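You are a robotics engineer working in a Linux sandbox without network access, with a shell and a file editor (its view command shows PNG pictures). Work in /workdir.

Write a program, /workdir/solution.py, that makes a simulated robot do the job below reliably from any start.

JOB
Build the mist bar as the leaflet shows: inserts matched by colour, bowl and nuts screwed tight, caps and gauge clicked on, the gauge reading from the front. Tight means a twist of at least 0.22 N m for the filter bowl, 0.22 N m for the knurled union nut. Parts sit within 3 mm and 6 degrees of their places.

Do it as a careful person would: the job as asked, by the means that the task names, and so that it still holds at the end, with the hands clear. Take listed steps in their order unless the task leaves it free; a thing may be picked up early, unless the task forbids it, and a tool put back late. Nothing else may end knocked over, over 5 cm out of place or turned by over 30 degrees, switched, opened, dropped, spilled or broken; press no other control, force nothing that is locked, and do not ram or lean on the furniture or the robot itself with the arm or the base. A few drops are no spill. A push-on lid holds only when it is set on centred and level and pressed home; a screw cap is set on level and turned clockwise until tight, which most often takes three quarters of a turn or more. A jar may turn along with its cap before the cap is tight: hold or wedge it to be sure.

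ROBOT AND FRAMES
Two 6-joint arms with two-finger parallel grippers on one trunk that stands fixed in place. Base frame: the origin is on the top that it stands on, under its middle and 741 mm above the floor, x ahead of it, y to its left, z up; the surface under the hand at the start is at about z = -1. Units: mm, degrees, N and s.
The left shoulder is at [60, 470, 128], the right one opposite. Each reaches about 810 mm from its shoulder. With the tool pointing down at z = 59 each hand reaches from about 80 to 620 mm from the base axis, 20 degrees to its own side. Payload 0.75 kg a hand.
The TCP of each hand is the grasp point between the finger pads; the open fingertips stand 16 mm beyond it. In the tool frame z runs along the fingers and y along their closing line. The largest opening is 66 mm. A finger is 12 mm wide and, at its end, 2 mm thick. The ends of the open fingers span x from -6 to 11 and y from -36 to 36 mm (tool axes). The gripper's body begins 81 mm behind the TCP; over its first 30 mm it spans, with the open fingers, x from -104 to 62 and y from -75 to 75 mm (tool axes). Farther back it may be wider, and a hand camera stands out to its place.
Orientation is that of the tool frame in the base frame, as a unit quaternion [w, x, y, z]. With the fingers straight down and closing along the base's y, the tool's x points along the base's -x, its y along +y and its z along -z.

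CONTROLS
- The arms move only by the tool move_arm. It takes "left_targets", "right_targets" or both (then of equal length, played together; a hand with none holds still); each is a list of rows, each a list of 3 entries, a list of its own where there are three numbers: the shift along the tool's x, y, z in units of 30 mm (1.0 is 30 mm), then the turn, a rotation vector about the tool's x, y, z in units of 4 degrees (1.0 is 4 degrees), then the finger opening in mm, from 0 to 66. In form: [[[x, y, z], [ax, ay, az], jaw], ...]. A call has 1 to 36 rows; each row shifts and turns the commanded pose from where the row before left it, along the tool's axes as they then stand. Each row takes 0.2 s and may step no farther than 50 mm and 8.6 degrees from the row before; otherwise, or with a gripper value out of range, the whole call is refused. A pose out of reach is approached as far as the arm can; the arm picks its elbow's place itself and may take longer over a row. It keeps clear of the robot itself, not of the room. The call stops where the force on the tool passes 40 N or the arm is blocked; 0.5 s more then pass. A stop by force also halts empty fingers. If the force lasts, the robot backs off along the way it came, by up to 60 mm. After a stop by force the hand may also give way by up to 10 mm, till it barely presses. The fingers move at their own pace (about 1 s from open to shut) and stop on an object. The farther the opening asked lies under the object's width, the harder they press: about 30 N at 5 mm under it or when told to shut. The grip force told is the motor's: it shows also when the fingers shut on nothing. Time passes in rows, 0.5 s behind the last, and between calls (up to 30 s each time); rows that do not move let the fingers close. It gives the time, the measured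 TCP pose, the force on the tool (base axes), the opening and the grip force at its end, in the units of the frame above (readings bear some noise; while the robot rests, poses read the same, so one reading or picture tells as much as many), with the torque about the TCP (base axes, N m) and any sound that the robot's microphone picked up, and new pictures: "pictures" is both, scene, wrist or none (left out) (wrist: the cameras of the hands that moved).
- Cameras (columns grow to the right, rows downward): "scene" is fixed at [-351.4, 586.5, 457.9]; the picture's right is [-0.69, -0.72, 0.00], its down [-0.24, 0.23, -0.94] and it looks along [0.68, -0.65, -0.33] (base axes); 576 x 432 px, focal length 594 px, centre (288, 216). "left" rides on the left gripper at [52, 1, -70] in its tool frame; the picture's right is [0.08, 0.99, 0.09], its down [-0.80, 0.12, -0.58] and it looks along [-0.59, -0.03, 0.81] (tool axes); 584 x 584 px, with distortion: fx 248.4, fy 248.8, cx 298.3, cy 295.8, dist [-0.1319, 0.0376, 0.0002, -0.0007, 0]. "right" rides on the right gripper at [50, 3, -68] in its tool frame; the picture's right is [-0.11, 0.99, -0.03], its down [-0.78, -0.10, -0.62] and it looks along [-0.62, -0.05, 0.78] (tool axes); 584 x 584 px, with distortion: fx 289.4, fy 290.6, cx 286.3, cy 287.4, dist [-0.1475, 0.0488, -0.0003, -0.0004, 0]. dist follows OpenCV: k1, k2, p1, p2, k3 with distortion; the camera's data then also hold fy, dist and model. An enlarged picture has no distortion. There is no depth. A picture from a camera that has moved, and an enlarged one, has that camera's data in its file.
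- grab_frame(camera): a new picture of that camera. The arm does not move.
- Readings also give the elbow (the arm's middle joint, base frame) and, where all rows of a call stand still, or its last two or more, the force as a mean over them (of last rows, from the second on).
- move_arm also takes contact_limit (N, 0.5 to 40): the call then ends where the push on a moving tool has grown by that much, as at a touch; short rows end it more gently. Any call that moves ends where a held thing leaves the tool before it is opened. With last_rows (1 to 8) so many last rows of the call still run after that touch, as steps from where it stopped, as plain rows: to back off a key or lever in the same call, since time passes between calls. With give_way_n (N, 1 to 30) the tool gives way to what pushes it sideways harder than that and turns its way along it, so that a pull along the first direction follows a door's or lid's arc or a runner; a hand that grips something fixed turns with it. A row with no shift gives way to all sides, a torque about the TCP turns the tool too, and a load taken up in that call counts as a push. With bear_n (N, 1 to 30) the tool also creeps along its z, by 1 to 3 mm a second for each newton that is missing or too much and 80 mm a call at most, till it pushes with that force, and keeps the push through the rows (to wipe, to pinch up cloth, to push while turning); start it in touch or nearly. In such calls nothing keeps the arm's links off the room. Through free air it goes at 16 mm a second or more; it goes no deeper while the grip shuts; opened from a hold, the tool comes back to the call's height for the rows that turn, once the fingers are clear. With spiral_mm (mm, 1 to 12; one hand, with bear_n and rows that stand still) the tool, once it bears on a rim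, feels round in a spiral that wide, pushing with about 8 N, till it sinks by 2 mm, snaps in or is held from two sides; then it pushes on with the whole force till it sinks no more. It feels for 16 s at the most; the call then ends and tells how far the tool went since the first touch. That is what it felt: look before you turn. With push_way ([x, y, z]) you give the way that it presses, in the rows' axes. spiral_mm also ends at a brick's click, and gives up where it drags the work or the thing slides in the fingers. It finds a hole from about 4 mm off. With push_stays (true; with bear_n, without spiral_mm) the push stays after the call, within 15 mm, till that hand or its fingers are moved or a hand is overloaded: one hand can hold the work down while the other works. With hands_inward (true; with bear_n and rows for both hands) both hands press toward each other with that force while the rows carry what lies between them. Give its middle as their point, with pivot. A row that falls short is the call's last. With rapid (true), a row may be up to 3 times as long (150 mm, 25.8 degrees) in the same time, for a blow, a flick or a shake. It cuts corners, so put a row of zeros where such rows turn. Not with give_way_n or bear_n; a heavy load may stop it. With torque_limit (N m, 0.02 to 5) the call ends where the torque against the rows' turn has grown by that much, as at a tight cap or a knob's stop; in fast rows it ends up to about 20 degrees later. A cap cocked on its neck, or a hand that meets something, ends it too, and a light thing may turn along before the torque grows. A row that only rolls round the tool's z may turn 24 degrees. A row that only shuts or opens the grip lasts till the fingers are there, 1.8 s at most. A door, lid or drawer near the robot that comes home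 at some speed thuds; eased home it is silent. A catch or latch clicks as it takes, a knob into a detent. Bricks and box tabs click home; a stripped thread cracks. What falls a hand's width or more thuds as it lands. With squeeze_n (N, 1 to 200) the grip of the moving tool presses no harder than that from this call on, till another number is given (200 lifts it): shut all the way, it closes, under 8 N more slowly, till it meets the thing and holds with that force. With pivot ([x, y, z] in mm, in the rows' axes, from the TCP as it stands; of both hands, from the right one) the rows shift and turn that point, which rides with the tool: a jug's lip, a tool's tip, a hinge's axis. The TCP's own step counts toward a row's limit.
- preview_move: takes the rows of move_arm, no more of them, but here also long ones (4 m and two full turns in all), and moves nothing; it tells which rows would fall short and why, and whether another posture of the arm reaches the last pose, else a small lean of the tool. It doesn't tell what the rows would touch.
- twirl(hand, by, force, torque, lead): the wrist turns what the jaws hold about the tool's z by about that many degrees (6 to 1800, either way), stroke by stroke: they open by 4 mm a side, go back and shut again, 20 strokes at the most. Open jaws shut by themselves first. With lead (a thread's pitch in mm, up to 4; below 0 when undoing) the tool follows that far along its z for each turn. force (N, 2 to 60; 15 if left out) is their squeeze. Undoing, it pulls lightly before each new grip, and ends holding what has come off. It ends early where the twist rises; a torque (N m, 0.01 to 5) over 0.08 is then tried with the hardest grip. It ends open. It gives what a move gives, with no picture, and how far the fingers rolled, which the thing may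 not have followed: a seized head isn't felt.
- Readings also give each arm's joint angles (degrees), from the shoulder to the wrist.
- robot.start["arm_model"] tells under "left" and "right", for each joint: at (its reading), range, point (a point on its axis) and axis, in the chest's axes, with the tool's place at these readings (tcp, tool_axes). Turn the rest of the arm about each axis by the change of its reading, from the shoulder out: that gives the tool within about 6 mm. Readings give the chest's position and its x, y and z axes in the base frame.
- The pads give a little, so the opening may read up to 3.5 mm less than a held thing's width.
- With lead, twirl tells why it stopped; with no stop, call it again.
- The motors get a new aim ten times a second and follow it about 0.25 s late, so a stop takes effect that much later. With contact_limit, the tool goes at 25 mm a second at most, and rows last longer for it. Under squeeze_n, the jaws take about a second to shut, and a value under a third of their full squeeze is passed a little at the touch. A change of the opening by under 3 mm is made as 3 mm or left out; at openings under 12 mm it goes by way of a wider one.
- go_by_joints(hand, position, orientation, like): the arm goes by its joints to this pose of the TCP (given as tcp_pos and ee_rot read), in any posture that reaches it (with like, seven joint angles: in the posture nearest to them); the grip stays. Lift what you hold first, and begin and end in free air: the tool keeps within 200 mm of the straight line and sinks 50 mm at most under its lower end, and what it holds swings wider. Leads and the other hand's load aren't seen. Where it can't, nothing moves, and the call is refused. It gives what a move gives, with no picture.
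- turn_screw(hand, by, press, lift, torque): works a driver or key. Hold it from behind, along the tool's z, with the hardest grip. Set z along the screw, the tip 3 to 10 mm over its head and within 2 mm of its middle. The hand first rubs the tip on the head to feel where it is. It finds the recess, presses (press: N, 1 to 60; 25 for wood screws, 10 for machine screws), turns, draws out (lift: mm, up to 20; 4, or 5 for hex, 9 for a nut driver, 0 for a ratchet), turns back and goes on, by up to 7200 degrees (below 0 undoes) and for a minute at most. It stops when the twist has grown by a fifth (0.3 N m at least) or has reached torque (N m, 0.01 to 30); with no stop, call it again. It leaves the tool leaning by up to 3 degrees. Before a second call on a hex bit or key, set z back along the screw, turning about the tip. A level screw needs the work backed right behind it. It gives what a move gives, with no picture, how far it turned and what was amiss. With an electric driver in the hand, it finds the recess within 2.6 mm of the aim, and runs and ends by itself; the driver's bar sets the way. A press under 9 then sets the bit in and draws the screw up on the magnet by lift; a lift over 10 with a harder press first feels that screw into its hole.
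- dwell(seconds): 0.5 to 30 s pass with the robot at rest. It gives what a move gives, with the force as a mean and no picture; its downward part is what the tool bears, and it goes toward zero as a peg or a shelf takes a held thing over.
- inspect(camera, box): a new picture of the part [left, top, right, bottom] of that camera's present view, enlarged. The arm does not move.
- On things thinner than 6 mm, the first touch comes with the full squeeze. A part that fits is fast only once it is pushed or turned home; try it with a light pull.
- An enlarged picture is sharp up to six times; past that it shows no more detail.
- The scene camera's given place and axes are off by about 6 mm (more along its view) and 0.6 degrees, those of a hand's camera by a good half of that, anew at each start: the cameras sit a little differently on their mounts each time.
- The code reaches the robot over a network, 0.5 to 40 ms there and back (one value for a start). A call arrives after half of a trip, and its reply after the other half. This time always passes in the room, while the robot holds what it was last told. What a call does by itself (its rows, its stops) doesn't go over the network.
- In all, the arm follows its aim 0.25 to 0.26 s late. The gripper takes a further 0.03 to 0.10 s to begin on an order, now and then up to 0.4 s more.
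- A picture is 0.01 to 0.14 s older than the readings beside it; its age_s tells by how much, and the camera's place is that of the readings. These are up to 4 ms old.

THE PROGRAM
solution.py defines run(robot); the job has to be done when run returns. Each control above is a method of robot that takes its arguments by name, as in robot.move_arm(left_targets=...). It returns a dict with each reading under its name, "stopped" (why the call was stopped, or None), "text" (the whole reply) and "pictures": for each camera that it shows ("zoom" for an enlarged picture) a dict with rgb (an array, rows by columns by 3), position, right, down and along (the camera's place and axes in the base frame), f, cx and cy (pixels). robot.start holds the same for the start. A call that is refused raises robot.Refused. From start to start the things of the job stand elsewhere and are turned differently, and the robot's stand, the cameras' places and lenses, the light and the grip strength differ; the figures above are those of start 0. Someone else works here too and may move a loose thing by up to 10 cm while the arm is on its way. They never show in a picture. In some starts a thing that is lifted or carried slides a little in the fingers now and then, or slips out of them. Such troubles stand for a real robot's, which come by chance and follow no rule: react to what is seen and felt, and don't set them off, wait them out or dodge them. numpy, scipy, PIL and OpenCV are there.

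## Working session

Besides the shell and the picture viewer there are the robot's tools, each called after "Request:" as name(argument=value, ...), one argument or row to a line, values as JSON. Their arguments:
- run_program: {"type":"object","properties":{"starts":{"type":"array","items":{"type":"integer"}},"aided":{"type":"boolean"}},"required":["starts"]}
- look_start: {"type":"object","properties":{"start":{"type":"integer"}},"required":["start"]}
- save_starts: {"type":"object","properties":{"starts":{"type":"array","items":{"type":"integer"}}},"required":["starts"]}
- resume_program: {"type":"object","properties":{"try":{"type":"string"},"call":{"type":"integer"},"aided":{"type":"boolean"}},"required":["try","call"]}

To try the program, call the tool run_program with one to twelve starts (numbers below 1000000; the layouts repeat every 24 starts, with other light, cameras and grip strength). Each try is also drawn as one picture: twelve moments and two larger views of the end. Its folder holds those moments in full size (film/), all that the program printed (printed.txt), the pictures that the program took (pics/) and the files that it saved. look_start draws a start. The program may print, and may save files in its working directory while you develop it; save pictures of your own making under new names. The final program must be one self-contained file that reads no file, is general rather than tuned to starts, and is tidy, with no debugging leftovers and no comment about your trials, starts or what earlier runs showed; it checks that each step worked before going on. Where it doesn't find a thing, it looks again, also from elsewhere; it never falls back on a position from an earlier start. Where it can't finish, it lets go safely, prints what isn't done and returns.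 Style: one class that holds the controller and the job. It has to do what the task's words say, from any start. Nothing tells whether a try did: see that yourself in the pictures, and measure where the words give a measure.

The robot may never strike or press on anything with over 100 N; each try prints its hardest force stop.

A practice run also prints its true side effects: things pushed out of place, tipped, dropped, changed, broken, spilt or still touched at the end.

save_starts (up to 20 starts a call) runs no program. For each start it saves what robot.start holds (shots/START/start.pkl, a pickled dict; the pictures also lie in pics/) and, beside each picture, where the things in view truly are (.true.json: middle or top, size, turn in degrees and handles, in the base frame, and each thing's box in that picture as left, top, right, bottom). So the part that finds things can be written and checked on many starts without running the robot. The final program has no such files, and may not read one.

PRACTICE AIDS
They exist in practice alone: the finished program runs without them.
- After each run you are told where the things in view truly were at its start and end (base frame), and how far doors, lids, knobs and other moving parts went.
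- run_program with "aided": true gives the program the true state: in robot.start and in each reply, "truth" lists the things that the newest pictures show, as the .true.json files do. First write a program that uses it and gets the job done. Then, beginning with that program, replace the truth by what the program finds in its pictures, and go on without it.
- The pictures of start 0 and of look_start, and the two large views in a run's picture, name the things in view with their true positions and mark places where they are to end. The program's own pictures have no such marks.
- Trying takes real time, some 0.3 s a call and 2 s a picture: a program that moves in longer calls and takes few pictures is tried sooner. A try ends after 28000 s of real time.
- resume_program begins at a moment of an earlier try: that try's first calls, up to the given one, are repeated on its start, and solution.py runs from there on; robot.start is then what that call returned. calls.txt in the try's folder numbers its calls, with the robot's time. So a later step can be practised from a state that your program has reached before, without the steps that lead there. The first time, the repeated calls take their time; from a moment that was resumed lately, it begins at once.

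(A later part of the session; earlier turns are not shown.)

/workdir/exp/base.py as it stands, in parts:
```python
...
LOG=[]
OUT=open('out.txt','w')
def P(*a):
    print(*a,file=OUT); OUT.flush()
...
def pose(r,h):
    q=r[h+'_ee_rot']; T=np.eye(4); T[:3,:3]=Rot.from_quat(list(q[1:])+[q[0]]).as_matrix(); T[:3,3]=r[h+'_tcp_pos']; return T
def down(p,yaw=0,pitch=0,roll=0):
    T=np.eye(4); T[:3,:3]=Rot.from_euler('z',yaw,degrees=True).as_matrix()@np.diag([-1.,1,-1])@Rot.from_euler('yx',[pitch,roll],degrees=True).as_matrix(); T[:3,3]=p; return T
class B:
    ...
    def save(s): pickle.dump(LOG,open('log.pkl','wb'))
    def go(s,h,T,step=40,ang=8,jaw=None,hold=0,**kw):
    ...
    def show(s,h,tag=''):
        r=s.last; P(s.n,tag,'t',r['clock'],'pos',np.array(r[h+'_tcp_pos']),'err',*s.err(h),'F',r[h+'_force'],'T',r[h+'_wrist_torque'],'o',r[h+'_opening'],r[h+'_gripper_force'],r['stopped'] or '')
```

Request:
run_program(
  starts=[21],
)

```text
start 21: the program ran to its end; ended at 38 s after 57 calls; force stops 0; side effects: none; picture: runs/005_start21/film.png
truly, at the start (base frame, mm): filter seal middle [267.0, 392.0, 21.0], turned -179.0 degrees; filter screen middle [349.0, 97.0, 27.0], turned -30.0 degrees; flow insert middle [38.0, -187.0, 21.0], turned -102.0 degrees; riser tube middle [360.0, -12.0, 32.0], turned 64.0 degrees; flow insert middle [142.0, -129.0, 21.0], turned 93.0 degrees; riser tube middle [231.0, 17.0, 32.0], turned -129.0 degrees; flow insert middle [90.0, -158.0, 21.0], turned -174.0 degrees; riser tube middle [402.0, -109.0, 32.0], turned -81.0 degrees; filter bowl middle [358.0, 389.0, 37.0], turned 159.0 degrees; pressure gauge middle [332.0, 183.0, 16.0], turned -81.0 degrees; knurled union nut middle [210.0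, -234.0, 17.0], turned -158.0 degrees; mist cap middle [167.0, -165.0, 18.0], turned 71.0 degrees; knurled union nut middle [152.0, -267.0, 17.0], turned -159.0 degrees; mist cap middle [125.0, -213.0, 18.0], turned -63.0 degrees; knurled union nut middle [86.0, -287.0, 17.0], turned 59.0 degrees; mist cap middle [55.0, -237.0, 18.0], turned -40.0 degrees
truly, at the end (base frame, mm): filter seal middle [267.0, 392.0, 21.0], turned -179.0 degrees; filter screen middle [349.0, 97.0, 27.0], turned -30.0 degrees; flow insert middle [38.0, -187.0, 21.0], turned -102.0 degrees; riser tube middle [360.0, -12.0, 32.0], turned 64.0 degrees; flow insert middle [142.0, -129.0, 21.0], turned 93.0 degrees; riser tube middle [231.0, 17.0, 32.0], turned -129.0 degrees; flow insert middle [90.0, -158.0, 21.0], turned -174.0 degrees; riser tube middle [402.0, -109.0, 32.0], turned -81.0 degrees; filter bowl middle [358.0, 389.0, 37.0], turned 159.0 degrees; pressure gauge middle [332.0, 183.0, 16.0], turned -81.0 degrees; knurled union nut middle [210.0, -234.0, 17.0], turned -158.0 degrees; mist cap middle [167.0, -165.0, 18.0], turned 71.0 degrees; knurled union nut middle [152.0, -267.0, 17.0], turned -159.0 degrees; mist cap middle [125.0, -213.0, 18.0], turned -63.0 degrees; knurled union nut middle [86.0, -287.0, 17.0], turned 59.0 degrees; mist cap middle [55.0, -237.0, 18.0], turned -40.0 degrees
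```

```bash
cd /workdir; cat $(ls -d runs/* | tail -1)/out.txt
```

```text
1 zero t 0.8 pos [ 326.9 -137.7  278.6] err [-0.1 -0.5  0. ] [-0.11 -0.    0.  ] F [-4.2, -5.9, -4.9] T [0.15, -0.05, 0.06] o 66.0 0.0 
2 zero t 1.5 pos [ 326.9 -137.7  278.6] err [-0.1 -0.5  0. ] [-0.11 -0.    0.  ] F [-3.6, -4.7, -4.6] T [0.19, -0.05, 0.06] o 66.0 0.0 
3 zero t 2.2 pos [ 326.9 -137.7  278.6] err [-0.1 -0.5  0. ] [-0.11 -0.    0.  ] F [-3.4, -3.8, -5.0] T [0.16, -0.05, 0.03] o 66.0 0.1 
clock: 2.2
left_tcp_pos: [326.7, 138.0, 240.4]
left_ee_rot: [-0.004, 0.0, 1.0, 0.004]
left_force: [-1.0, 1.1, -1.5]
left_mean force: [-0.92, 1.37, -1.75]
left_wrist_torque: [-0.22, -0.16, -0.02]
left_opening: 66.0
left_gripper_force: 0.0
left_joint angles: [51.2, 14.0, 0.0, 69.3, 0.0, 97.4, 51.2]
left_elbow: [142.0, 368.0, 405.0]
right_tcp_pos: [326.9, -137.7, 278.6]
right_ee_rot: [-0.004, 0.0, 1.0, -0.007]
right_force: [-3.4, -3.8, -5.0]
right_mean force: [-3.94, -4.73, -4.16]
right_wrist_torque: [0.16, -0.05, 0.03]
right_opening: 66.0
right_gripper_force: 0.1
right_joint angles: [51.3, 16.1, 0.0, 58.7, -0.1, 106.2, 51.2]
right_elbow: [148.0, -360.9, 399.9]
right joints allow a turn about the tool's z of: [120.0, -220.0]
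chest position: [-0.1, -0.0, 127.9]
chest axes: [[1.0, 0.0, 0.0], [0.0, 1.0, 0.0], [0.0, 0.0, 1.0]] ['stopped', 'text', 'clock', 'left_tcp_pos', 'left_ee_rot', 'left_force', 'left_mean force', 'left_wrist_torque', 'left_opening', 'left_gripper_force', 'left_joint angles', 'left_elbow', 'right_tcp_pos', 'right_ee_rot', 'right_force', 'right_mean force', 'right_wrist_torque', 'right_opening', 'right_gripper_force', 'right_joint angles', 'right_elbow', "right joints allow a turn about the tool's z of", 'chest position', 'chest axes', 'pictures']
4 go t 3.5 pos [ 280.9 -120.8  145.2] err [ 0.9 -0.8 -4.8] [-1.15  0.69  0.11] F [6.5, 9.9, 0.8] T [-0.09, 0.14, -0.01] o 66.0 0.0 
5 zero t 4.2 pos [ 280.3 -120.6  144.7] err [ 0.3 -0.6 -5.3] [-1.15  0.46  0.23] F [7.0, 9.3, 2.1] T [-0.14, 0.15, 0.01] o 66.0 0.0 
6 zero t 5.0 pos [ 280.3 -120.6  144.7] err [ 0.3 -0.6 -5.3] [-1.15  0.46  0.23] F [7.2, 10.7, 1.4] T [-0.14, 0.13, 0.03] o 66.0 0.0 
7 dwell t 7.5 pos [ 280.3 -120.6  144.7] err [ 0.3 -0.6 -5.3] [-1.15  0.46  0.23] F [6.8, 9.9, 2.1] T [-0.13, 0.14, -0.01] o 66.0 0.1 
8 ax0 1 t 8.2 pos [ 280.4 -120.5  144.5] err [-0.6 -0.5 -5.5] [-1.03  0.57  0.23] F [4.7, 6.6, 0.4] T [-0.15, 0.14, 0.01] o 66.0 0.2 
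9 ax0 1 t 8.9 pos [ 280.4 -120.5  144.5] err [-1.6 -0.5 -5.5] [-1.03  0.57  0.23] F [1.4, 3.2, -0.4] T [-0.11, 0.16, 0.0] o 66.0 0.0 
10 ax0 1 t 9.6 pos [ 280.4 -120.5  144.5] err [-2.6 -0.5 -5.5] [-1.03  0.57  0.23] F [-0.6, 1.9, -2.6] T [-0.06, 0.13, -0.05] o 66.0 0.1 
11 ax0 1 t 10.4 pos [ 280.7 -120.6  144.5] err [-3.3 -0.6 -5.5] [-1.03  0.57  0.11] F [-3.1, -2.7, -4.4] T [0.02, 0.04, -0.06] o 66.0 0.1 
12 ax0 1 t 11.1 pos [ 282.2 -121.2  145. ] err [-2.8 -1.2 -5. ] [-0.92  0.57  0.11] F [-2.6, -3.3, -4.1] T [0.05, 0.04, -0.06] o 66.0 0.0 
13 ax0 1 t 11.8 pos [ 282.3 -121.2  145. ] err [-3.7 -1.2 -5. ] [-0.92  0.46  0.11] F [-3.8, -3.3, -4.1] T [0.05, 0.04, -0.02] o 66.0 0.0 
14 ax0 1 t 12.5 pos [ 283.3 -121.   145.5] err [-3.7 -1.  -4.5] [-0.8   0.34  0.11] F [-4.5, -5.2, -3.3] T [0.04, 0.0, -0.03] o 66.0 0.0 
15 ax0 -1 t 13.2 pos [ 283.7 -120.7  146.4] err [-2.3 -0.7 -3.6] [-0.69  0.34  0.11] F [-3.7, -4.4, -4.4] T [0.16, -0.07, -0.05] o 66.0 0.0 
16 ax0 -1 t 14.0 pos [ 283.7 -120.6  146.4] err [-1.3 -0.6 -3.6] [-0.69  0.34  0.11] F [-2.9, -4.8, -3.2] T [0.1, -0.03, -0.01] o 66.0 0.1 
17 ax0 -1 t 14.7 pos [ 283.7 -120.6  146.4] err [-0.3 -0.6 -3.6] [-0.69  0.34  0.11] F [0.5, -0.9, -1.1] T [0.05, 0.03, -0.01] o 66.0 0.2 
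18 ax0 -1 t 15.4 pos [ 283.7 -120.6  146.4] err [ 0.7 -0.6 -3.6] [-0.69  0.34  0.11] F [0.3, -0.3, -2.6] T [0.05, 0.01, 0.02] o 66.0 0.1 
19 ax0 -1 t 16.1 pos [ 283.  -120.4  146.5] err [ 1.  -0.4 -3.5] [-0.69  0.34  0.11] F [1.7, 1.2, -0.6] T [-0.03, 0.09, -0.01] o 66.0 0.0 
20 ax0 -1 t 16.9 pos [ 282.6 -120.1  146.5] err [ 1.6 -0.1 -3.5] [-0.69  0.34  0.23] F [4.0, 5.1, 2.1] T [-0.11, 0.09, 0.02] o 66.0 0.1 
21 ax0 -1 t 17.6 pos [ 281.1 -119.5  145.4] err [ 1.1  0.5 -4.6] [-0.69  0.34  0.23] F [5.9, 7.5, 2.5] T [-0.12, 0.18, 0.0] o 66.0 0.0 
22 ax1 1 t 18.3 pos [ 281.  -119.5  145.4] err [ 1.  -0.5 -4.6] [-0.69  0.34  0.23] F [5.6, 7.7, 2.5] T [-0.13, 0.17, 0.02] o 66.0 0.0 
23 ax1 1 t 19.0 pos [ 280.4 -118.9  145.4] err [ 0.4 -0.9 -4.6] [-0.69  0.34  0.23] F [4.6, 5.3, 1.6] T [-0.14, 0.12, 0.03] o 66.0 0.1 
24 ax1 1 t 19.7 pos [ 279.9 -118.5  145.4] err [-0.1 -1.5 -4.6] [-0.69  0.34  0.23] F [-0.8, -1.1, -1.8] T [0.01, 0.08, 0.0] o 66.0 0.0 
25 ax1 1 t 20.4 pos [ 279.5 -118.3  145.3] err [-0.5 -2.3 -4.7] [-0.69  0.34  0.23] F [-0.1, -1.5, -2.1] T [0.03, 0.07, 0.01] o 66.0 0.2 
26 ax1 1 t 21.2 pos [ 279.4 -116.9  147.5] err [-0.6 -1.9 -2.5] [-0.46  0.23  0.23] F [-2.8, -7.0, -4.8] T [0.23, -0.06, 0.01] o 66.0 0.0 
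27 ax1 1 t 21.9 pos [ 278.9 -115.6  148.4] err [-1.1 -1.6 -1.6] [-0.46  0.11  0.23] F [-3.1, -7.7, -3.6] T [0.21, -0.07, 0.03] o 66.0 0.1 
28 ax1 1 t 22.6 pos [ 279.6 -114.7  150.3] err [-0.4 -1.7  0.3] [-0.11 -0.11  0.23] F [-4.6, -8.2, -3.1] T [0.22, -0.06, 0.02] o 66.0 0.1 
29 ax1 -1 t 23.3 pos [ 279.5 -114.6  150.4] err [-0.5 -0.6  0.4] [-0.11 -0.11  0.23] F [-2.3, -5.1, -1.5] T [0.12, -0.03, -0.02] o 66.0 0.0 
30 ax1 -1 t 24.1 pos [ 279.5 -114.6  150.4] err [-0.5  0.4  0.4] [-0.11 -0.11  0.23] F [-0.3, -0.2, 0.4] T [0.05, 0.02, -0.02] o 66.0 0.0 
31 ax1 -1 t 24.8 pos [ 279.5 -114.6  150.4] err [-0.5  1.4  0.4] [-0.11 -0.11  0.23] F [0.5, 1.1, -0.4] T [0.06, 0.03, 0.0] o 66.0 0.1 
32 ax1 -1 t 25.5 pos [ 279.5 -114.6  150.4] err [-0.5  2.4  0.4] [-0.11 -0.11  0.23] F [2.5, 5.5, 2.3] T [-0.06, 0.11, -0.01] o 66.0 0.1 
33 ax1 -1 t 26.2 pos [ 279.  -115.3  149. ] err [-1.   2.7 -1. ] [-0.34  0.11  0.23] F [3.8, 6.8, 2.0] T [-0.15, 0.15, -0.03] o 66.0 0.0 
34 ax1 -1 t 26.9 pos [ 278.9 -116.   148.1] err [-1.1  3.  -1.9] [-0.46  0.11  0.11] F [3.8, 7.0, 2.2] T [-0.17, 0.13, -0.03] o 66.0 0.0 
35 ax1 -1 t 27.7 pos [ 278.7 -117.9  145.8] err [-1.3  2.1 -4.2] [-0.69  0.23  0.23] F [5.1, 7.9, 2.6] T [-0.21, 0.15, -0.04] o 66.0 0.0 
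36 ax2 1 t 28.4 pos [ 279.1 -118.2  145.8] err [-0.9  1.8 -5.2] [-0.69  0.23  0.23] F [3.7, 5.7, 0.7] T [-0.04, 0.07, -0.04] o 66.0 0.0 
37 ax2 1 t 29.1 pos [ 279.1 -118.2  145.8] err [-0.9  1.8 -6.2] [-0.69  0.23  0.23] F [2.1, 3.3, -0.9] T [0.18, -0.07, -0.05] o 66.0 0.1 
38 ax2 1 t 29.8 pos [ 279.1 -118.7  145.7] err [-0.9  1.3 -7.3] [-0.8   0.34  0.23] F [2.2, 3.2, -2.8] T [0.17, -0.09, -0.03] o 66.0 0.0 
39 ax2 1 t 30.5 pos [ 278.8 -119.2  145.7] err [-1.2  0.8 -8.3] [-1.03  0.57  0.23] F [1.7, 1.3, -3.3] T [0.17, -0.06, -0.01] o 66.0 0.1 
40 ax2 1 t 31.3 pos [ 278.4 -119.8  145.7] err [-1.6  0.2 -9.3] [-1.26  0.57  0.23] F [-1.1, -2.5, -4.7] T [0.2, -0.05, -0.01] o 66.0 0.1 
41 ax2 1 t 32.0 pos [ 278.3 -120.   146.1] err [-1.7  0.  -9.9] [-1.26  0.69  0.23] F [-2.0, -0.2, -4.0] T [0.2, -0.08, -0.05] o 66.0 0.1 
42 ax2 1 t 32.7 pos [ 278.2 -120.4  146.7] err [ -1.8  -0.4 -10.3] [-1.38  0.69  0.23] F [-1.9, -1.3, -5.6] T [0.19, -0.03, 0.02] o 66.0 0.1 
43 ax2 -1 t 33.4 pos [ 278.6 -119.8  147.5] err [-1.4  0.2 -8.5] [-1.26  0.57  0.23] F [-2.2, -1.5, -4.9] T [0.2, -0.08, 0.0] o 66.0 0.2 
44 ax2 -1 t 34.1 pos [ 278.7 -119.8  147.5] err [-1.3  0.2 -7.5] [-1.26  0.57  0.23] F [0.4, 0.4, -4.0] T [-0.02, 0.04, -0.01] o 66.0 0.0 
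45 ax2 -1 t 34.9 pos [ 279.1 -119.2  147.7] err [-0.9  0.8 -6.3] [-1.15  0.46  0.23] F [1.6, 3.3, -1.0] T [-0.15, 0.14, -0.04] o 66.0 0.1 
46 ax2 -1 t 35.6 pos [ 279.6 -118.4  147.7] err [-0.4  1.6 -5.3] [-0.8   0.46  0.23] F [6.0, 8.7, 1.9] T [-0.15, 0.14, -0.01] o 66.0 0.1 
47 ax2 -1 t 36.3 pos [ 279.3 -118.5  146.9] err [-0.7  1.5 -5.1] [-0.8   0.46  0.23] F [5.5, 9.7, 2.0] T [-0.15, 0.15, -0.02] o 66.0 0.0 
48 ax2 -1 t 37.0 pos [ 279.5 -118.7  145.8] err [-0.5  1.3 -5.2] [-0.8   0.46  0.23] F [5.4, 9.5, 2.8] T [-0.14, 0.13, -0.01] o 66.0 0.0 
49 ax2 -1 t 37.7 pos [ 279.5 -118.7  145.7] err [-0.5  1.3 -4.3] [-0.8   0.46  0.23] F [5.7, 8.4, 2.4] T [-0.18, 0.18, -0.03] o 66.0 0.0 
20.989161491394043
{'stopped': None, 'text': 'right hand would fall short: row 1 (row 1: joint 5 at its end (1 is at the shoulder); short by 389.0 mm and 0.0 degrees; no clear posture reaches the last pose from here)', 'right hand would fall short': 'row 1 (row 1: joint 5 at its end (1 is at the shoulder); short by 389.0 mm and 0.0 degrees; no clear posture reaches the last pose from here)', 'pictures': {}}
{'stopped': None, 'text': 'every row is in reach', 'every row is in reach': '', 'pictures': {}}
0.784761905670166 taken ['stopped', 'text', 'taken', 'pictures']
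0.5725901126861572 1.78 times; it has an f, cx and cy of its own {'position': array([280.4, 129.2, 313.2]), 'right': array([-0.07,  1.  ,  0.04]), 'down': array([0.86, 0.04, 0.5 ]), 'along': array([ 0.5 ,  0.07, -0.86]), 'f': 419.0, 'cx': 254.8, 'cy': 579.3, 'age_s': 0.043, 'rgb': (584, 584, 3)}
0.531968355178833 0.92 times; it has an f, cx and cy of its own {'position': array([280.4, 129.2, 313.2]), 'right': array([-0.07,  1.  ,  0.04]), 'down': array([0.86, 0.04, 0.5 ]), 'along': array([ 0.5 ,  0.07, -0.86]), 'f': 215.4, 'cx': 280.7, 'cy': 297.9, 'age_s': 0.039, 'rgb': (584, 584, 3)}
{'position': array([280.4, 129.2, 313.2]), 'right': array([-0.07,  1.  ,  0.04]), 'down': array([0.86, 0.04, 0.5 ]), 'along': array([ 0.5 ,  0.07, -0.86]), 'f': 235.1, 'cx': 279.8, 'cy': 297.5, 'fy': 235.3, 'dist': array([-0.09,  0.02,  0.  ,  0.  ,  0.  ]), 'model': 'radial', 'age_s': 0.054, 'rgb': (584, 584, 3)}
0.5918295383453369 taken ['stopped', 'text', 'taken', 'pictures']
0.5260355472564697 1.58 times; it has an f, cx and cy of its own {'position': array([ 234.5, -116.2,  215.5]), 'right': array([0.11, 0.99, 0.08]), 'down': array([ 0.84, -0.14,  0.52]), 'along': array([ 0.53,  0.01, -0.85]), 'f': 429.5, 'cx': 261.4, 'cy': 576.3, 'age_s': 0.049, 'rgb': (584, 584, 3)}
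0.51230788230896 0.80 times; it has an f, cx and cy of its own {'position': array([ 234.5, -116.2,  215.5]), 'right': array([0.11, 0.99, 0.08]), 'down': array([ 0.84, -0.14,  0.52]), 'along': array([ 0.53,  0.01, -0.85]), 'f': 216.9, 'cx': 286.3, 'cy': 294.9, 'age_s': 0.046, 'rgb': (584, 584, 3)}
{'position': array([ 282.5, -134.3,  348.7]), 'right': array([0.12, 0.99, 0.08]), 'down': array([ 0.84, -0.14,  0.52]), 'along': array([ 0.52,  0.01, -0.85]), 'f': 271.4, 'cx': 284.3, 'cy': 295.7, 'fy': 272.0, 'dist': array([-0.13,  0.02, -0.  ,  0.  ,  0.  ]), 'model': 'radial', 'age_s': 0.048, 'rgb': (584, 584, 3)}
```

```bash
cd /workdir; cat >> exp/base.py <<'E'
class Kin:
    def __init__(s,start,h):
        m=start['arm_model'][h]; idx=[0,1,3,4,5,6]
        C=np.array(start['chest axes']).T; c=np.array(start['chest position'])
        s.at=np.radians(np.array(m['at'])[idx]); s.rng=np.radians(np.array(m['range'])[idx])
        s.pt=np.array(m['point'])[idx]@C.T+c; ax=np.array(m['axis'])[idx]@C.T; s.ax=ax/np.linalg.norm(ax,axis=1)[:,None]
        s.T0=np.eye(4); s.T0[:3,:3]=Rot.from_matrix(C@np.array(m['tool_axes']).T).as_matrix(); s.T0[:3,3]=C@m['tcp']+c
    def fk(s,q,jac=False):
        T=np.eye(4); A=[];Pn=[]
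        for j in range(6):
            A.append(T[:3,:3]@s.ax[j]); Pn.append(T[:3,:3]@s.pt[j]+T[:3,3])
            E=np.eye(4); E[:3,:3]=cv2.Rodrigues(s.ax[j]*(q[j]-s.at[j]))[0]; E[:3,3]=s.pt[j]-E[:3,:3]@s.pt[j]; T=T@E
        T=T@s.T0
        if not jac: return T
        A=np.array(A);Pn=np.array(Pn)
        return T,np.vstack([np.cross(A,T[:3,3]-Pn).T,A.T])
    def ik(s,T,q):
        q=q.copy()
        for i in range(60):
            M,J=s.fk(q,True); e=np.r_[T[:3,3]-M[:3,3],Rot.from_matrix(T[:3,:3]@M[:3,:3].T).as_rotvec()*200]; J=J*np.array([1,1,1,200,200,200])[:,None]
            if np.abs(e).max()<1e-3: break
            d=np.linalg.solve(J.T@J+np.eye(6)*1,J.T@e); q+=d*min(1,0.3/np.abs(d).max())
        return q
def jq(r,h): return np.radians(np.array(r[h+'_joint angles'])[[0,1,3,4,5,6]])
E
cat exp/base.py > solution.py; cat >> solution.py <<'E'
def run(robot):
    b=B(robot); rng=np.random.default_rng(1)
    try:
        for h,o,sg in(('right','left',-1),('left','right',1)):
            t=time.time()
            b.go(o,down([300,-sg*420,280],0))
            for i in range(26):
                p=np.array([rng.uniform(200,340),sg*rng.uniform(-120,330),rng.uniform(140,290)])
                az=np.degrees(np.arctan2(p[1]-sg*470,p[0]-60))
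                yaw=az+rng.uniform(-1,1)*(130 if i%2 else 60)
                tl=25 if i%3==0 else 0
                b.go(h,down(p,yaw,rng.uniform(-tl,tl),rng.uniform(-tl,tl)),hold=2,pictures='wrist'); b.show(h)
            P(time.time()-t)
            b.go(h,down([300,sg*300,280],0))
    finally: b.save()
E
```

```text
(no output)
```

Request:
run_program(
  starts=[21,4,7],
  aided=true,
)

```text
start 21: the program ran to its end; ended at 134 s after 56 calls; force stops 4, the hardest at 60 N; side effects: none; picture: runs/006_start21/film.png
truly, at the start (base frame, mm): filter seal middle [267.0, 392.0, 21.0], turned -179.0 degrees; filter screen middle [349.0, 97.0, 27.0], turned -30.0 degrees; flow insert middle [38.0, -187.0, 21.0], turned -102.0 degrees; riser tube middle [360.0, -12.0, 32.0], turned 64.0 degrees; flow insert middle [142.0, -129.0, 21.0], turned 93.0 degrees; riser tube middle [231.0, 17.0, 32.0], turned -129.0 degrees; flow insert middle [90.0, -158.0, 21.0], turned -174.0 degrees; riser tube middle [402.0, -109.0, 32.0], turned -81.0 degrees; filter bowl middle [358.0, 389.0, 37.0], turned 159.0 degrees; pressure gauge middle [332.0, 183.0, 16.0], turned -81.0 degrees; knurled union nut middle [210.0, -234.0, 17.0], turned -158.0 degrees; mist cap middle [167.0, -165.0, 18.0], turned 71.0 degrees; knurled union nut middle [152.0, -267.0, 17.0], turned -159.0 degrees; mist cap middle [125.0, -213.0, 18.0], turned -63.0 degrees; knurled union nut middle [86.0, -287.0, 17.0], turned 59.0 degrees; mist cap middle [55.0, -237.0, 18.0], turned -40.0 degrees
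truly, at the end (base frame, mm): filter seal middle [267.0, 392.0, 21.0], turned -179.0 degrees; filter screen middle [349.0, 97.0, 27.0], turned -30.0 degrees; flow insert middle [38.0, -187.0, 21.0], turned -102.0 degrees; riser tube middle [367.0, -23.0, 6.0], turned 84.0 degrees; flow insert middle [142.0, -129.0, 21.0], turned 93.0 degrees; riser tube middle [231.0, 17.0, 32.0], turned -129.0 degrees; flow insert middle [90.0, -158.0, 21.0], turned -174.0 degrees; riser tube middle [402.0, -109.0, 32.0], turned -81.0 degrees; filter bowl middle [358.0, 389.0, 37.0], turned 159.0 degrees; pressure gauge middle [332.0, 183.0, 16.0], turned -81.0 degrees; knurled union nut middle [210.0, -234.0, 17.0], turned -158.0 degrees; mist cap middle [167.0, -165.0, 18.0], turned 71.0 degrees; knurled union nut middle [152.0, -267.0, 17.0], turned -159.0 degrees; mist cap middle [125.0, -213.0, 18.0], turned -63.0 degrees; knurled union nut middle [86.0, -287.0, 17.0], turned 59.0 degrees; mist cap middle [55.0, -237.0, 18.0], turned -40.0 degrees

start 4: the program ran to its end; ended at 146 s after 56 calls; force stops 0; side effects: none; picture: runs/006_start4/film.png
truly, at the start (base frame, mm): filter seal middle [295.0, 348.0, 23.0], turned 70.0 degrees; filter screen middle [403.0, 74.0, 29.0], turned 36.0 degrees; flow insert middle [205.0, -375.0, 23.0], turned 52.0 degrees; riser tube middle [172.0, 11.0, 34.0], turned 139.0 degrees; flow insert middle [188.0, -248.0, 23.0], turned -51.0 degrees; riser tube middle [155.0, 99.0, 34.0], turned 103.0 degrees; flow insert middle [196.0, -312.0, 23.0], turned 98.0 degrees; riser tube middle [429.0, -363.0, 34.0], turned -172.0 degrees; filter bowl middle [386.0, 396.0, 40.0], turned 147.0 degrees; pressure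 gauge middle [340.0, 146.0, 17.0], turned -14.0 degrees; knurled union nut middle [313.0, -241.0, 18.0], turned 68.0 degrees; mist cap middle [261.0, -229.0, 19.0], turned -62.0 degrees; knurled union nut middle [329.0, -294.0, 18.0], turned 60.0 degrees; mist cap middle [261.0, -302.0, 19.0], turned -4.0 degrees; knurled union nut middle [310.0, -352.0, 18.0], turned 96.0 degrees; mist cap middle [272.0, -371.0, 19.0], turned -135.0 degrees
truly, at the end (base frame, mm): filter seal middle [295.0, 348.0, 23.0], turned 70.0 degrees; filter screen middle [403.0, 74.0, 29.0], turned 36.0 degrees; flow insert middle [205.0, -375.0, 23.0], turned 52.0 degrees; riser tube middle [172.0, 11.0, 34.0], turned 139.0 degrees; flow insert middle [188.0, -248.0, 23.0], turned -51.0 degrees; riser tube middle [155.0, 99.0, 34.0], turned 103.0 degrees; flow insert middle [196.0, -312.0, 23.0], turned 98.0 degrees; riser tube middle [429.0, -363.0, 34.0], turned -172.0 degrees; filter bowl middle [386.0, 396.0, 40.0], turned 147.0 degrees; pressure gauge middle [340.0, 146.0, 17.0], turned -14.0 degrees; knurled union nut middle [313.0, -241.0, 18.0], turned 68.0 degrees; mist cap middle [261.0, -229.0, 19.0], turned -62.0 degrees; knurled union nut middle [329.0, -294.0, 18.0], turned 60.0 degrees; mist cap middle [261.0, -302.0, 19.0], turned -4.0 degrees; knurled union nut middle [310.0, -352.0, 18.0], turned 96.0 degrees; filter parts board middle [354.0, 328.0, 13.0], turned -65.0 degrees

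start 7: the program ran to its end; ended at 144 s after 56 calls; force stops 2, the hardest at 51 N; side effects: none; picture: runs/006_start7/film.png
truly, at the start (base frame, mm): filter seal middle [232.0, 440.0, 23.0], turned -88.0 degrees; filter screen middle [123.0, 130.0, 28.0], turned 130.0 degrees; flow insert middle [62.0, -212.0, 23.0], turned -56.0 degrees; riser tube middle [387.0, -180.0, 33.0], turned 7.0 degrees; flow insert middle [119.0, -109.0, 23.0], turned -173.0 degrees; riser tube middle [319.0, -6.0, 33.0], turned -88.0 degrees; flow insert middle [90.0, -160.0, 23.0], turned -146.0 degrees; riser tube middle [178.0, -379.0, 33.0], turned 179.0 degrees; filter bowl middle [317.0, 418.0, 32.0], turned 92.0 degrees; pressure gauge middle [331.0, 281.0, 18.0], turned 14.0 degrees; knurled union nut middle [238.0, -158.0, 19.0], turned 111.0 degrees; mist cap middle [164.0, -147.0, 19.0], turned 2.0 degrees; knurled union nut middle [186.0, -207.0, 19.0], turned 158.0 degrees; mist cap middle [128.0, -189.0, 19.0], turned -56.0 degrees; knurled union nut middle [163.0, -276.0, 19.0], turned -99.0 degrees; mist cap middle [111.0, -251.0, 19.0], turned 80.0 degrees
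truly, at the end (base frame, mm): filter seal middle [232.0, 440.0, 23.0], turned -88.0 degrees; filter screen middle [123.0, 130.0, 28.0], turned 130.0 degrees; flow insert middle [62.0, -212.0, 23.0], turned -56.0 degrees; riser tube middle [387.0, -180.0, 33.0], turned 7.0 degrees; flow insert middle [119.0, -109.0, 23.0], turned -173.0 degrees; riser tube middle [319.0, -6.0, 33.0], turned -88.0 degrees; flow insert middle [90.0, -160.0, 23.0], turned -146.0 degrees; riser tube middle [178.0, -379.0, 33.0], turned 179.0 degrees; filter bowl middle [317.0, 418.0, 32.0], turned 92.0 degrees; pressure gauge middle [331.0, 281.0, 18.0], turned 14.0 degrees; knurled union nut middle [238.0, -158.0, 19.0], turned 111.0 degrees; mist cap middle [164.0, -147.0, 19.0], turned 2.0 degrees; knurled union nut middle [186.0, -207.0, 19.0], turned 158.0 degrees; mist cap middle [128.0, -189.0, 19.0], turned -56.0 degrees; knurled union nut middle [163.0, -276.0, 19.0], turned -99.0 degrees; mist cap middle [111.0, -251.0, 19.0], turned 80.0 degrees
```

```bash
cd /workdir; ls -l --time-style=full-iso runs/*/out.txt runs/*/solution.py; cut -c1-190 $(ls -d runs/* | tail -1)/out.txt | sed -n '18,32p'
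```

```text
-rw-r--r-- 1 agent agent   730 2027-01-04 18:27:08.653115304 +0000 runs/004_start21/solution.py
-rw-r--r-- 1 agent agent 10489 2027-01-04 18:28:50.451902270 +0000 runs/005_start21/out.txt
-rw-r--r-- 1 agent agent  3707 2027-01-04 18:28:24.716551423 +0000 runs/005_start21/solution.py
-rw-r--r-- 1 agent agent  7694 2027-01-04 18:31:37.015894790 +0000 runs/006_start21/out.txt
-rw-r--r-- 1 agent agent  4466 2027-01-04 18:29:44.293759638 +0000 runs/006_start21/solution.py
-rw-r--r-- 1 agent agent  7186 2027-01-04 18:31:44.367894460 +0000 runs/006_start4/out.txt
-rw-r--r-- 1 agent agent  4466 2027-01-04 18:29:52.491284886 +0000 runs/006_start4/solution.py
-rw-r--r-- 1 agent agent  7501 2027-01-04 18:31:45.275894419 +0000 runs/006_start7/out.txt
-rw-r--r-- 1 agent agent  4466 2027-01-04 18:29:52.845322620 +0000 runs/006_start7/solution.py
19  t 45.9 pos [399.6 -72.9 259.6] err [78.18 91.56 -1.94] [ -8.16  -1.86 179.53] F [-2.3, -3.2, -0.7] T [0.19, -0.08, 0.06] o 66.0 0.0 
20  t 48.1 pos [ 391.6 -246.8  159.8] err [  52.14 -257.35  -18.73] [ -6.12  -0.76 179.76] F [9.5, 5.7, 1.7] T [-0.15, 0.19, 0.04] o 66.0 0.1 
21  t 49.1 pos [ 400.5 -262.3  162. ] err [ 102.79 -324.4   -34.44] [ 11.78  -7.62 154.1 ] F [1.7, 1.5, -3.7] T [0.0, 0.11, -0.03] o 66.0 0.1 
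22  t 50.8 pos [ 475.5 -128.2  214.1] err [193.39 129.66 -34.87] [  8.84 -10.31 163.76] F [-6.3, -5.7, -2.1] T [0.09, -0.24, -0.04] o 66.0 0.0 
23  t 52.8 pos [ 461.8 -312.3  134.1] err [ 246.44 -340.84  -48.47] [  6.62  -8.84 164.34] F [13.0, 3.4, 1.4] T [-0.11, 0.24, 0.1] o 66.0 0.1 
24  t 53.7 pos [ 454.6 -278.3  143.6] err [ 118.56  -49.7  -115.07] [ 17.87  -1.18 121.99] F [0.6, 0.0, -5.1] T [0.16, -0.22, -0.03] o 66.0 0.1 
25  t 55.7 pos [ 349.9 -365.4   52. ] err [  53.35 -260.24  -99.56] [ 17.64  -1.87 122.41] F [8.0, 3.6, -1.1] T [-0.07, 0.25, 0.06] o 66.0 0.0 
26  t 56.8 pos [ 439.8 -334.2   70.5] err [ 168.95 -100.91 -113.75] [ 20.29  -6.63 112.28] F [-7.8, -4.2, -0.6] T [0.12, -0.09, -0.05] o 66.0 0.1 
27  t 57.6 pos [ 440.1 -332.7   71. ] err [ 105.   -271.96 -113.29] [-0.18  6.36 49.07] F [-4.2, -1.5, 1.6] T [0.06, 0.01, 0.0] o 66.0 0.0 
50.50864624977112
30  t 65.6 pos [221.9  61.7 176.7] err [-4.4   5.08  1.92] [ 0.45 -0.03  0.11] F [-4.3, 7.2, -1.7] T [0.29, 0.1, -0.09] o 66.0 0.0 
31  t 68.5 pos [289.  187.7 213.7] err [ 1.46 -4.43 -4.53] [ 0.56  0.76 -0.03] F [4.9, -6.5, 0.7] T [-0.17, -0.07, 0.05] o 66.0 0.1 
32  t 70.7 pos [229.  325.4 253. ] err [ 0.83  0.7  -0.75] [-0.3   0.17 -0.34] F [4.7, -4.8, 3.6] T [-0.13, -0.06, -0.05] o 66.0 0.1 
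33  t 73.0 pos [254.2 108.3 147. ] err [0.79 1.59 4.49] [-0.52 -0.18 -0.02] F [-5.2, 10.5, -2.8] T [-0.29, -0.09, -0.04] o 66.0 0.1 
34  t 75.6 pos [304.6  77.2 162.5] err [-0.15 -2.06 -8.89] [ 1.56  0.79 -0.53] F [6.6, -11.0, 2.3] T [0.18, 0.05, -0.03] o 66.0 0.1 
```

```bash
cd /workdir; cat > tools/common.py <<'E'
import numpy as np, cv2, pickle, json, glob, os, sys
from scipy.spatial.transform import Rotation as Rot
np.set_printoptions(precision=2,suppress=True,linewidth=200)
src=open('/workdir/exp/base.py').read().replace("OUT=open('out.txt','w')","")
exec(src)
def camT(p):
    T=np.eye(4); T[:3,:3]=Rot.from_matrix(np.array([p['right'],p['down'],p['along']]).T).as_matrix(); T[:3,3]=p['position']; return T
def Kd(p):
    return np.array([[p['f'],0,p['cx']],[0,p.get('fy',p['f']),p['cy']],[0,0,1.]]),np.array(p.get('dist',np.zeros(5)),float)
def undist(p,uv,off=0.5):
    K,d=Kd(p)
    return cv2.undistortPointsIter(np.asarray(uv,float).reshape(-1,1,2)+off,K,d,None,None,(3,50,1e-9)).reshape(-1,2)
def rv(R): return np.degrees(Rot.from_matrix(R[:3,:3]).as_rotvec())
def TT(x):
    T=np.eye(4); T[:3,:3]=cv2.Rodrigues(np.asarray(x[3:6],float))[0]; T[:3,3]=x[:3]; return T
E
cat > tools/sfm.py <<'E'
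from common import *
from scipy.optimize import least_squares
import scipy.sparse as sp
run=sys.argv[1]
L=pickle.load(open(run+'/log.pkl','rb'))
files={h:sorted(glob.glob(f'{run}/pics/*_{h}.png')) for h in('left','right')}
V=[];cnt={'left':0,'right':0}
sift=cv2.SIFT_create(3000,contrastThreshold=0.015)
for n,name,kw,r,cmd in L:
    for h in('left','right'):
        if h in r['pictures']:
            f=files[h][cnt[h]];cnt[h]+=1
            p=r['pictures'][h]; assert np.allclose(json.load(open(f[:-3]+'json'))['position'],p['position'])
            im=cv2.imread(f); g=cv2.cvtColor(im,cv2.COLOR_BGR2GRAY)
            m=cv2.erode((cv2.GaussianBlur(g,(0,0),2)>32).astype(np.uint8),np.ones((9,9),np.uint8))
            k,d=sift.detectAndCompute(g,m)
            uv=np.array([x.pt for x in k]); 
            d=np.sqrt(d/d.sum(1,keepdims=True))
            V.append(dict(h=h,n=n,p=p,r=r,T=camT(p),xy=undist(p,uv,0.25),d=d,f=f,cmd=cmd[h]))
print(len(V),[len(v['d']) for v in V])
par={}
def find(a):
    while par.setdefault(a,a)!=a: a=par[a]
    return a
for i in range(len(V)):
    for j in range(i):
        a,b=V[i],V[j]; S=a['d']@b['d'].T; j1=S.argmax(1); s1=S.max(1); mut=S.argmax(0)[j1]==np.arange(len(j1)); S[np.arange(len(j1)),j1]=0; s2=S.max(1)
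        ok=np.where(mut&((1-s1)<0.55*(1-s2)))[0]
        if len(ok)<12: continue
        ra=np.c_[a['xy'][ok],np.ones(len(ok))]@a['T'][:3,:3].T; rb=np.c_[b['xy'][j1[ok]],np.ones(len(ok))]@b['T'][:3,:3].T
        keep=np.linalg.norm(a['xy'][ok]-b['xy'][j1[ok]],axis=1)>0.02
        ok=ok[keep]
        if len(ok)<12: continue
        E,m=cv2.findEssentialMat(a['xy'][ok],b['xy'][j1[ok]],np.eye(3),cv2.RANSAC,0.999,1/280)
        if m is None or m.sum()<12: continue
        for k in ok[m.ravel()>0]: par[find((i,k))]=find((j,j1[k]))
tr={}
for a in list(par): tr.setdefault(find(a),[]).append(a)
tr=[t for t in tr.values() if len(t)>=3 and len({a for a,_ in t})==len(t)]
X=[];obs=[]
for t in tr:
    A=np.zeros((3,3));b=np.zeros(3);ds=[]
    for i,k in t:
        d=V[i]['T'][:3,:3]@np.r_[V[i]['xy'][k],1]; d/=np.linalg.norm(d); M=np.eye(3)-np.outer(d,d); A+=M; b+=M@V[i]['T'][:3,3]; ds.append(d)
    x=np.linalg.solve(A,b)
    e=[np.dot((x-V[i]['T'][:3,3])/np.linalg.norm(x-V[i]['T'][:3,3]),d) for (i,k),d in zip(t,ds)]
    if min(e)<np.cos(0.2) or np.linalg.eigvalsh(A)[0]<0.02 or np.linalg.norm(x)>1200: continue
    obs+=[(i,len(X),*V[i]['xy'][k]) for i,k in t]; X.append(x)
obs=np.array(obs);X=np.array(X); print(len(X),len(obs),np.bincount(obs[:,0].astype(int)))
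for v in V: del v['d'],v['xy']
pickle.dump((V,X,obs,L[0][3]),open(run+'/sfm.pkl','wb'))
E
cd tools; for s in 4 7 21; do time python3 sfm.py ../runs/006_start$s; done; python3 -c "import cv2,scipy,numpy; print(cv2.__version__,scipy.__version__,numpy.__version__)"
```

```text
54 [1556, 1271, 1537, 1236, 1434, 1609, 1450, 1257, 1171, 1592, 1458, 958, 903, 914, 829, 922, 1717, 2050, 1631, 1723, 1281, 911, 1659, 907, 1605, 585, 1389, 1382, 1465, 1247, 1414, 615, 1324, 1423, 1314, 1000, 1298, 900, 1243, 1062, 1022, 1107, 1104, 1291, 873, 519, 768, 545, 968, 375, 927, 297, 1339, 992]
1704 9688 [377 120  66 258 231 366 267 101 270 208  93 163 170 192 178 193 259 303 297 282  71 102 265  53 258  72 194 198 368 119 296  84 304 420 281  82 301  37 219 240 130  37 203 352  78  61 133  49  11
   7  10   5 205  49]
54 [1256, 1583, 1322, 1608, 1541, 1955, 1560, 1167, 1610, 1708, 1290, 992, 974, 806, 775, 858, 1624, 1984, 1734, 1764, 1020, 895, 1915, 909, 992, 707, 587, 535, 1302, 1133, 1199, 705, 1201, 1444, 944, 937, 1115, 814, 975, 896, 905, 960, 925, 1132, 890, 758, 954, 561, 866, 744, 978, 588, 1027, 722]
1603 9325 [169 411 135 262 336 451 322 102 371 264 157 149 155 152 155 168 236 271 255 268 130 156 117  98 111  42  53  52 259 154 210 141 253 301 252 144 246  62 191 155  62  59 155 268 120 135 167  51  73
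  89  23  13 134  60]
54 [1075, 1805, 1353, 1818, 1513, 1745, 1662, 1290, 1434, 1779, 1509, 867, 858, 855, 853, 877, 1609, 2169, 1849, 1853, 1012, 1005, 1925, 936, 1103, 628, 760, 669, 1336, 1055, 1143, 772, 1225, 1423, 1054, 1029, 1070, 746, 1027, 811, 911, 973, 1033, 1192, 869, 589, 965, 765, 726, 404, 544, 894, 595, 730]
1436 8336 [214 381  51 217 281 434 321  55 343 156  79 120 127 117 121 126 174 259 267 268  62  71  70  59  56  19  33  28 305 124 289 143 290 359 241 133 280  25 160 175  45  61 194 278  78  48 172 123  45
  15  23 138  79   4]
4.12.0 1.16.1 2.3.5
real	1m15.280s
user	2m11.575s
sys	0m0.853s

real	1m8.762s
user	1m59.813s
sys	0m0.862s

real	1m7.280s
user	1m59.006s
sys	0m0.634s
```

```bash
cd /workdir; cat > tools/ba.py <<'E'
from common import *
def skew(v):
    S=np.zeros(v.shape[:-1]+(3,3)); S[...,0,1]=-v[...,2];S[...,0,2]=v[...,1];S[...,1,0]=v[...,2];S[...,1,2]=-v[...,0];S[...,2,0]=-v[...,1];S[...,2,1]=v[...,0]; return S
def ba(poses,x,sig,X,obs,iters=25,f=280,sc0=20,verbose=False):
    ci=obs[:,0].astype(int);pi=obs[:,1].astype(int);X=X.copy();x=x.copy()
    for it in range(iters):
        sc=max(0.5,sc0*0.7**it)
        T=poses(x); n=len(T); D=np.zeros((n,6,len(x)))
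        for k in range(len(x)):
            y=x.copy();e=sig[k]*1e-4;y[k]+=e; dT=np.linalg.inv(T)@poses(y)
            D[:,:3,k]=dT[:,:3,3]/e; D[:,3:,k]=np.c_[dT[:,2,1],dT[:,0,2],dT[:,1,0]]/e
        R=T[ci,:3,:3]; c=np.einsum('nji,nj->ni',R,X[pi]-T[ci,:3,3]); r=(c[:,:2]/c[:,2:]-obs[:,2:4])*f
        Jc=np.zeros((len(c),2,3));Jc[:,0,0]=Jc[:,1,1]=f/c[:,2];Jc[:,:,2]=-f*c[:,:2]/c[:,2:]**2
        e=np.linalg.norm(r,axis=1); w=1/(1+(e/sc)**2)/(0.6*sc); w=w[:,None,None]
        A=np.concatenate([-Jc,Jc@skew(c)],2)*w; Bm=Jc@R.transpose(0,2,1)*w; rr=r*w[:,0]
        U=np.zeros((n,6,6));np.add.at(U,ci,A.transpose(0,2,1)@A);ga=np.zeros((n,6));np.add.at(ga,ci,np.einsum('nij,ni->nj',A,rr))
        Vv=np.tile(np.eye(3)*1e-5,(len(X),1,1));np.add.at(Vv,pi,Bm.transpose(0,2,1)@Bm);gb=np.zeros((len(X),3));np.add.at(gb,pi,np.einsum('nij,ni->nj',Bm,rr))
        W=np.zeros((len(X),n,6,3));W[pi,ci]=A.transpose(0,2,1)@Bm;W=W.reshape(len(X),n*6,3);Vi=np.linalg.inv(Vv);Y=W@Vi
        Y2=Y.transpose(1,0,2).reshape(n*6,-1);W2=W.transpose(1,0,2).reshape(n*6,-1)
        from scipy.linalg import block_diag
        S=block_diag(*U)-Y2@W2.T; g=ga.ravel()-Y2@gb.ravel(); D=D.reshape(n*6,-1)
        H=D.T@S@D+np.diag(1/sig**2); dx=-np.linalg.solve(H,D.T@g+x/sig**2); x+=dx
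        X-=np.einsum('nij,nj->ni',Vi,gb+(W2.T@(D@dx)).reshape(-1,3))
        if verbose: print(it,np.median(e))
    return x,X,e,np.linalg.inv(H),U
if __name__=='__main__':
    run=sys.argv[1]; V,X,obs,st=pickle.load(open(run+'/sfm.pkl','rb'))
    T0=np.array([v['T'] for v in V]); n=len(V)
    def poses(x):
        x=x.reshape(n,6); E=np.tile(np.eye(4),(n,1,1)); E[:,:3,:3]=Rot.from_rotvec(x[:,3:]).as_matrix(); E[:,:3,3]=x[:,:3]; return T0@E
    x,X,e,C,U=ba(poses,np.zeros(n*6),np.tile([8,8,8,.06,.06,.06],n),X,obs)
    print('median',np.median(e),(e<1).mean())
    T=poses(x); pickle.dump((T,X,e,U),open(run+'/ba.pkl','wb'))
    tab=X[(np.abs(X[:,2])<15)&(X[:,0]<480)&(np.abs(X[:,1])<200)]; print('table pts',len(tab))
    if len(sys.argv)>2:
      for v,Tt,u in zip(V,T,U):
        h=v['h'];M=pose(v['r'],h); cam=np.linalg.inv(M)@v['T']; Mt=Tt@np.linalg.inv(cam)
        print(h[0],np.degrees(jq(v['r'],h)).round(0),'dW',(Mt[:3,3]-M[:3,3]).round(1),rv(Mt@np.linalg.inv(M)).round(1),'dT',rv(np.linalg.inv(M)@Mt).round(1),np.sqrt(np.diag(np.linalg.inv(u+1e-6*np.eye(6))))[:3].max().round(1))
E
cd tools; python3 ba.py ../runs/006_start4 v | head -44; python3 ba.py ../runs/006_start7; python3 ba.py ../runs/006_start21
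```

```text
median 0.20812986357050248 0.8524979355904211
table pts 309
l [ 63.  36.  34.   0. 111.  63.] dW [-0.6  2.  -1. ] [-0.2 -0.1  0.5] dT [ 0.2 -0.1 -0.5] 0.1
r [18. -1. 83.  0. 98. 18.] dW [-1.6  2.7  1.7] [ 2.7  0.6 -0.8] dT [-2.8  0.6  0.8] 0.2
r [ 30. -16. 121.  10.  75. -63.] dW [1.2 5.5 2. ] [ 2.   1.4 -1.6] dT [-1.1 -2.2  1.6] 0.2
r [ 58.  26.  55.  -0.  99. 123.] dW [-0.7 -3.9  2.4] [ 0.6  1.2 -0.8] dT [0.8 1.1 0.8] 0.1
r [ 52.  -9. 109.  -1.  81.   6.] dW [ 0.3  1.2 -0.2] [ 1.1  1.6 -1.6] dT [-1.9  0.3  1.6] 0.1
r [ 73.  39.  31. -15. 126.  47.] dW [ 2.8 -3.1  0. ] [ 0.1  1.3 -0.6] dT [-0.5  1.3  0.1] 0.1
r [36.  5. 93.  4. 83. 13.] dW [0.5 1.4 3.2] [ 2.   1.3 -1.4] dT [-2.3  0.3  1.4] 0.1
r [ 66.  47.  17.   3. 114. -75.] dW [ 1.2 -2.8  2.1] [-0.1  1.4 -0.1] dT [-0.9 -1.   0.1] 0.2
r [66.  9. 89. -3. 98. 49.] dW [ 1.5 -1.3  0.2] [ 0.4  1.4 -1.6] dT [-1.   1.5  1.2] 0.1
r [ 61.  26.  49.   3. 103.  -8.] dW [ 0.5 -2.   1.7] [ 0.5  1.5 -0.5] dT [-1.6  0.1  0.5] 0.1
r [ 42. -22. 115.   4.  86. -49.] dW [-1.6  4.4 -0.3] [ 1.5  1.6 -1.3] dT [-1.5 -1.6  1.3] 0.2
r [ 78.  45.  15. -18. 117. -98.] dW [-0.  -2.6 -2.6] [-0.5  1.3 -0.3] dT [-0.8 -1.1  0.1] 0.1
r [ 78.  45.  15. -18. 117. -97.] dW [ 0.1 -2.6 -2.2] [-0.5  1.2 -0.3] dT [-0.9 -1.1  0.1] 0.1
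r [  72.   44.   17.  -17.  117. -120.] dW [-1.3 -2.5 -1.7] [-0.3  1.1 -0.3] dT [-0.3 -1.2  0.2] 0.1
r [  71.   44.   15.  -17.  118. -124.] dW [-1.1 -1.7 -5.6] [-0.8  1.3 -0.4] dT [-0.6 -1.4  0.1] 0.1
r [  71.   44.   14.  -17.  118. -124.] dW [-1.6 -2.8 -1.1] [-0.3  1.1 -0.1] dT [-0.2 -1.2  0. ] 0.1
r [  47.   16.   53.  -12.  103. -175.] dW [-7.6  0.7  0.3] [ 1.1  1.1 -0.7] dT [ 1.4 -0.3  0.9] 0.1
r [ 44.  27.  45.   1. 101. -86.] dW [-2.9 -0.5  4. ] [ 1.2  1.4 -0.4] dT [-0.3 -1.8  0.6] 0.1
r [  46.   45.   13.   -0.  118. -106.] dW [-3.6 -2.3  3.7] [0.8 1.2 0.1] dT [ 0.2 -1.4 -0. ] 0.1
r [  47.   45.   13.   -1.  118. -106.] dW [-3.1 -2.4  3.4] [0.8 1.2 0.2] dT [ 0.1 -1.4 -0. ] 0.1
r [  36.   -5.  112.   19.   64. -125.] dW [0.1 2.9 4.1] [ 1.5  1.4 -1.6] dT [ 1.1 -1.4  2. ] 0.2
r [  36.  -10.  112.    0.   75. -152.] dW [-2.9  3.3  1.2] [ 1.5  1.2 -1.7] dT [ 1.6 -0.9  1.8] 0.1
r [  43.   46.   15.   -0.  114. -133.] dW [-3.8 -2.9  2.9] [0.7 1.4 0.1] dT [ 0.6 -1.5  0.1] 0.1
r [  11.   -2.  109.    9.   78. -165.] dW [-0.7  6.2  4. ] [ 2.6  0.5 -1.7] dT [ 2.7 -0.6  1.5] 0.2
r [  48.   27.   50.   -1.   99. -172.] dW [-3.2 -2.3  3.4] [ 0.9  1.2 -0.6] dT [ 1.4 -0.4  0.7] 0.1
r [  39.    8.  101.    0.   67. -164.] dW [-1.2  1.4  3. ] [ 1.3  1.2 -2. ] dT [ 1.5 -0.5  2.1] 0.1
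r [  47.   24.   70.  -16.   80. -175.] dW [-3.2 -2.7  2. ] [ 1.3  1.2 -1.8] dT [ 1.5 -0.4  2. ] 0.1
r [  47.   24.   70.  -16.   80. -175.] dW [-2.9 -2.1  2.3] [ 1.1  1.1 -1.6] dT [ 1.4 -0.5  1.7] 0.1
l [61.  4. 98. 18. 60. 28.] dW [ 1.5  2.2 -0.4] [-0.3  0.1  1.6] dT [ 0.2 -0.7 -1.5] 0.1
l [ 51.   1.  92.   0.  88. -50.] dW [-3.1  0.1 -0.3] [-1.  -0.   1.2] dT [-0.2 -1.  -1.2] 0.1
l [ 40. -26. 110.   0.  95. -18.] dW [-3.6 -3.2 -1.7] [-1.2 -0.4  0.9] dT [ 0.3 -1.2 -0.9] 0.2
l [ 66.  27.  71.  -9. 105.   4.] dW [ 0.2  3.2 -1.2] [-0.4 -0.1  1.1] dT [ 0.6 -0.2 -1.1] 0.2
l [58. 22. 72.  0. 87. 48.] dW [-0.3  2.   0.3] [-0.4 -0.1  1.3] dT [ 0.4 -0.1 -1.3] 0.1
l [ 59.  45.  16.  -0. 119.  34.] dW [-0.9  1.9  0.2] [-0.4 -0.3  0.4] dT [ 0.2 -0.4 -0.4] 0.1
l [ 58. -14. 128.  -2.  60.   7.] dW [ 0.1  1.2 -0.8] [-0.6 -0.2  1.8] dT [ 0.  -0.5 -1.9] 0.1
l [ 73.  30.  52.  -1.  97. -21.] dW [-0.4  3.2 -3.8] [-0.5  0.3  0.9] dT [ 0.2 -0.5 -1. ] 0.3
l [ 47.  -5. 102.   0.  84. -17.] dW [-2.7 -0.3  0. ] [-1.  -0.3  1.3] dT [ 0.2 -1.  -1.3] 0.1
l [ 53. -39. 130.   2.  82.  85.] dW [-0.9 -1.8 -2.3] [-0.3  0.   1. ] dT [ 0.3  0.1 -1. ] 0.5
l [ 74.  36.  39.  -0. 105.  16.] dW [-0.3  2.6 -3.9] [-0.2 -0.   0.7] dT [ 0.1 -0.2 -0.7] 0.1
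l [ 68.   7. 101.  -0.  73.  66.] dW [ 1.1  3.1 -1.6] [-0.1 -0.1  1.6] dT [ 0.  -0.  -1.6] 0.1
l [66. 30. 66. 22. 80.  1.] dW [ 1.7  2.5 -0.9] [-0.3  0.2  1.5] dT [ 0.2 -0.7 -1.3] 0.1
l [ 41.  -9. 104.   0.  85.  97.] dW [-1.4 -0.6  0.6] [-0.8 -0.   1.1] dT [ 0.4  0.6 -1.1] 0.4
median 0.21381156181307817 0.8583378016085791
table pts 253
median 0.256376168799873 0.7987044145873321
table pts 128
```

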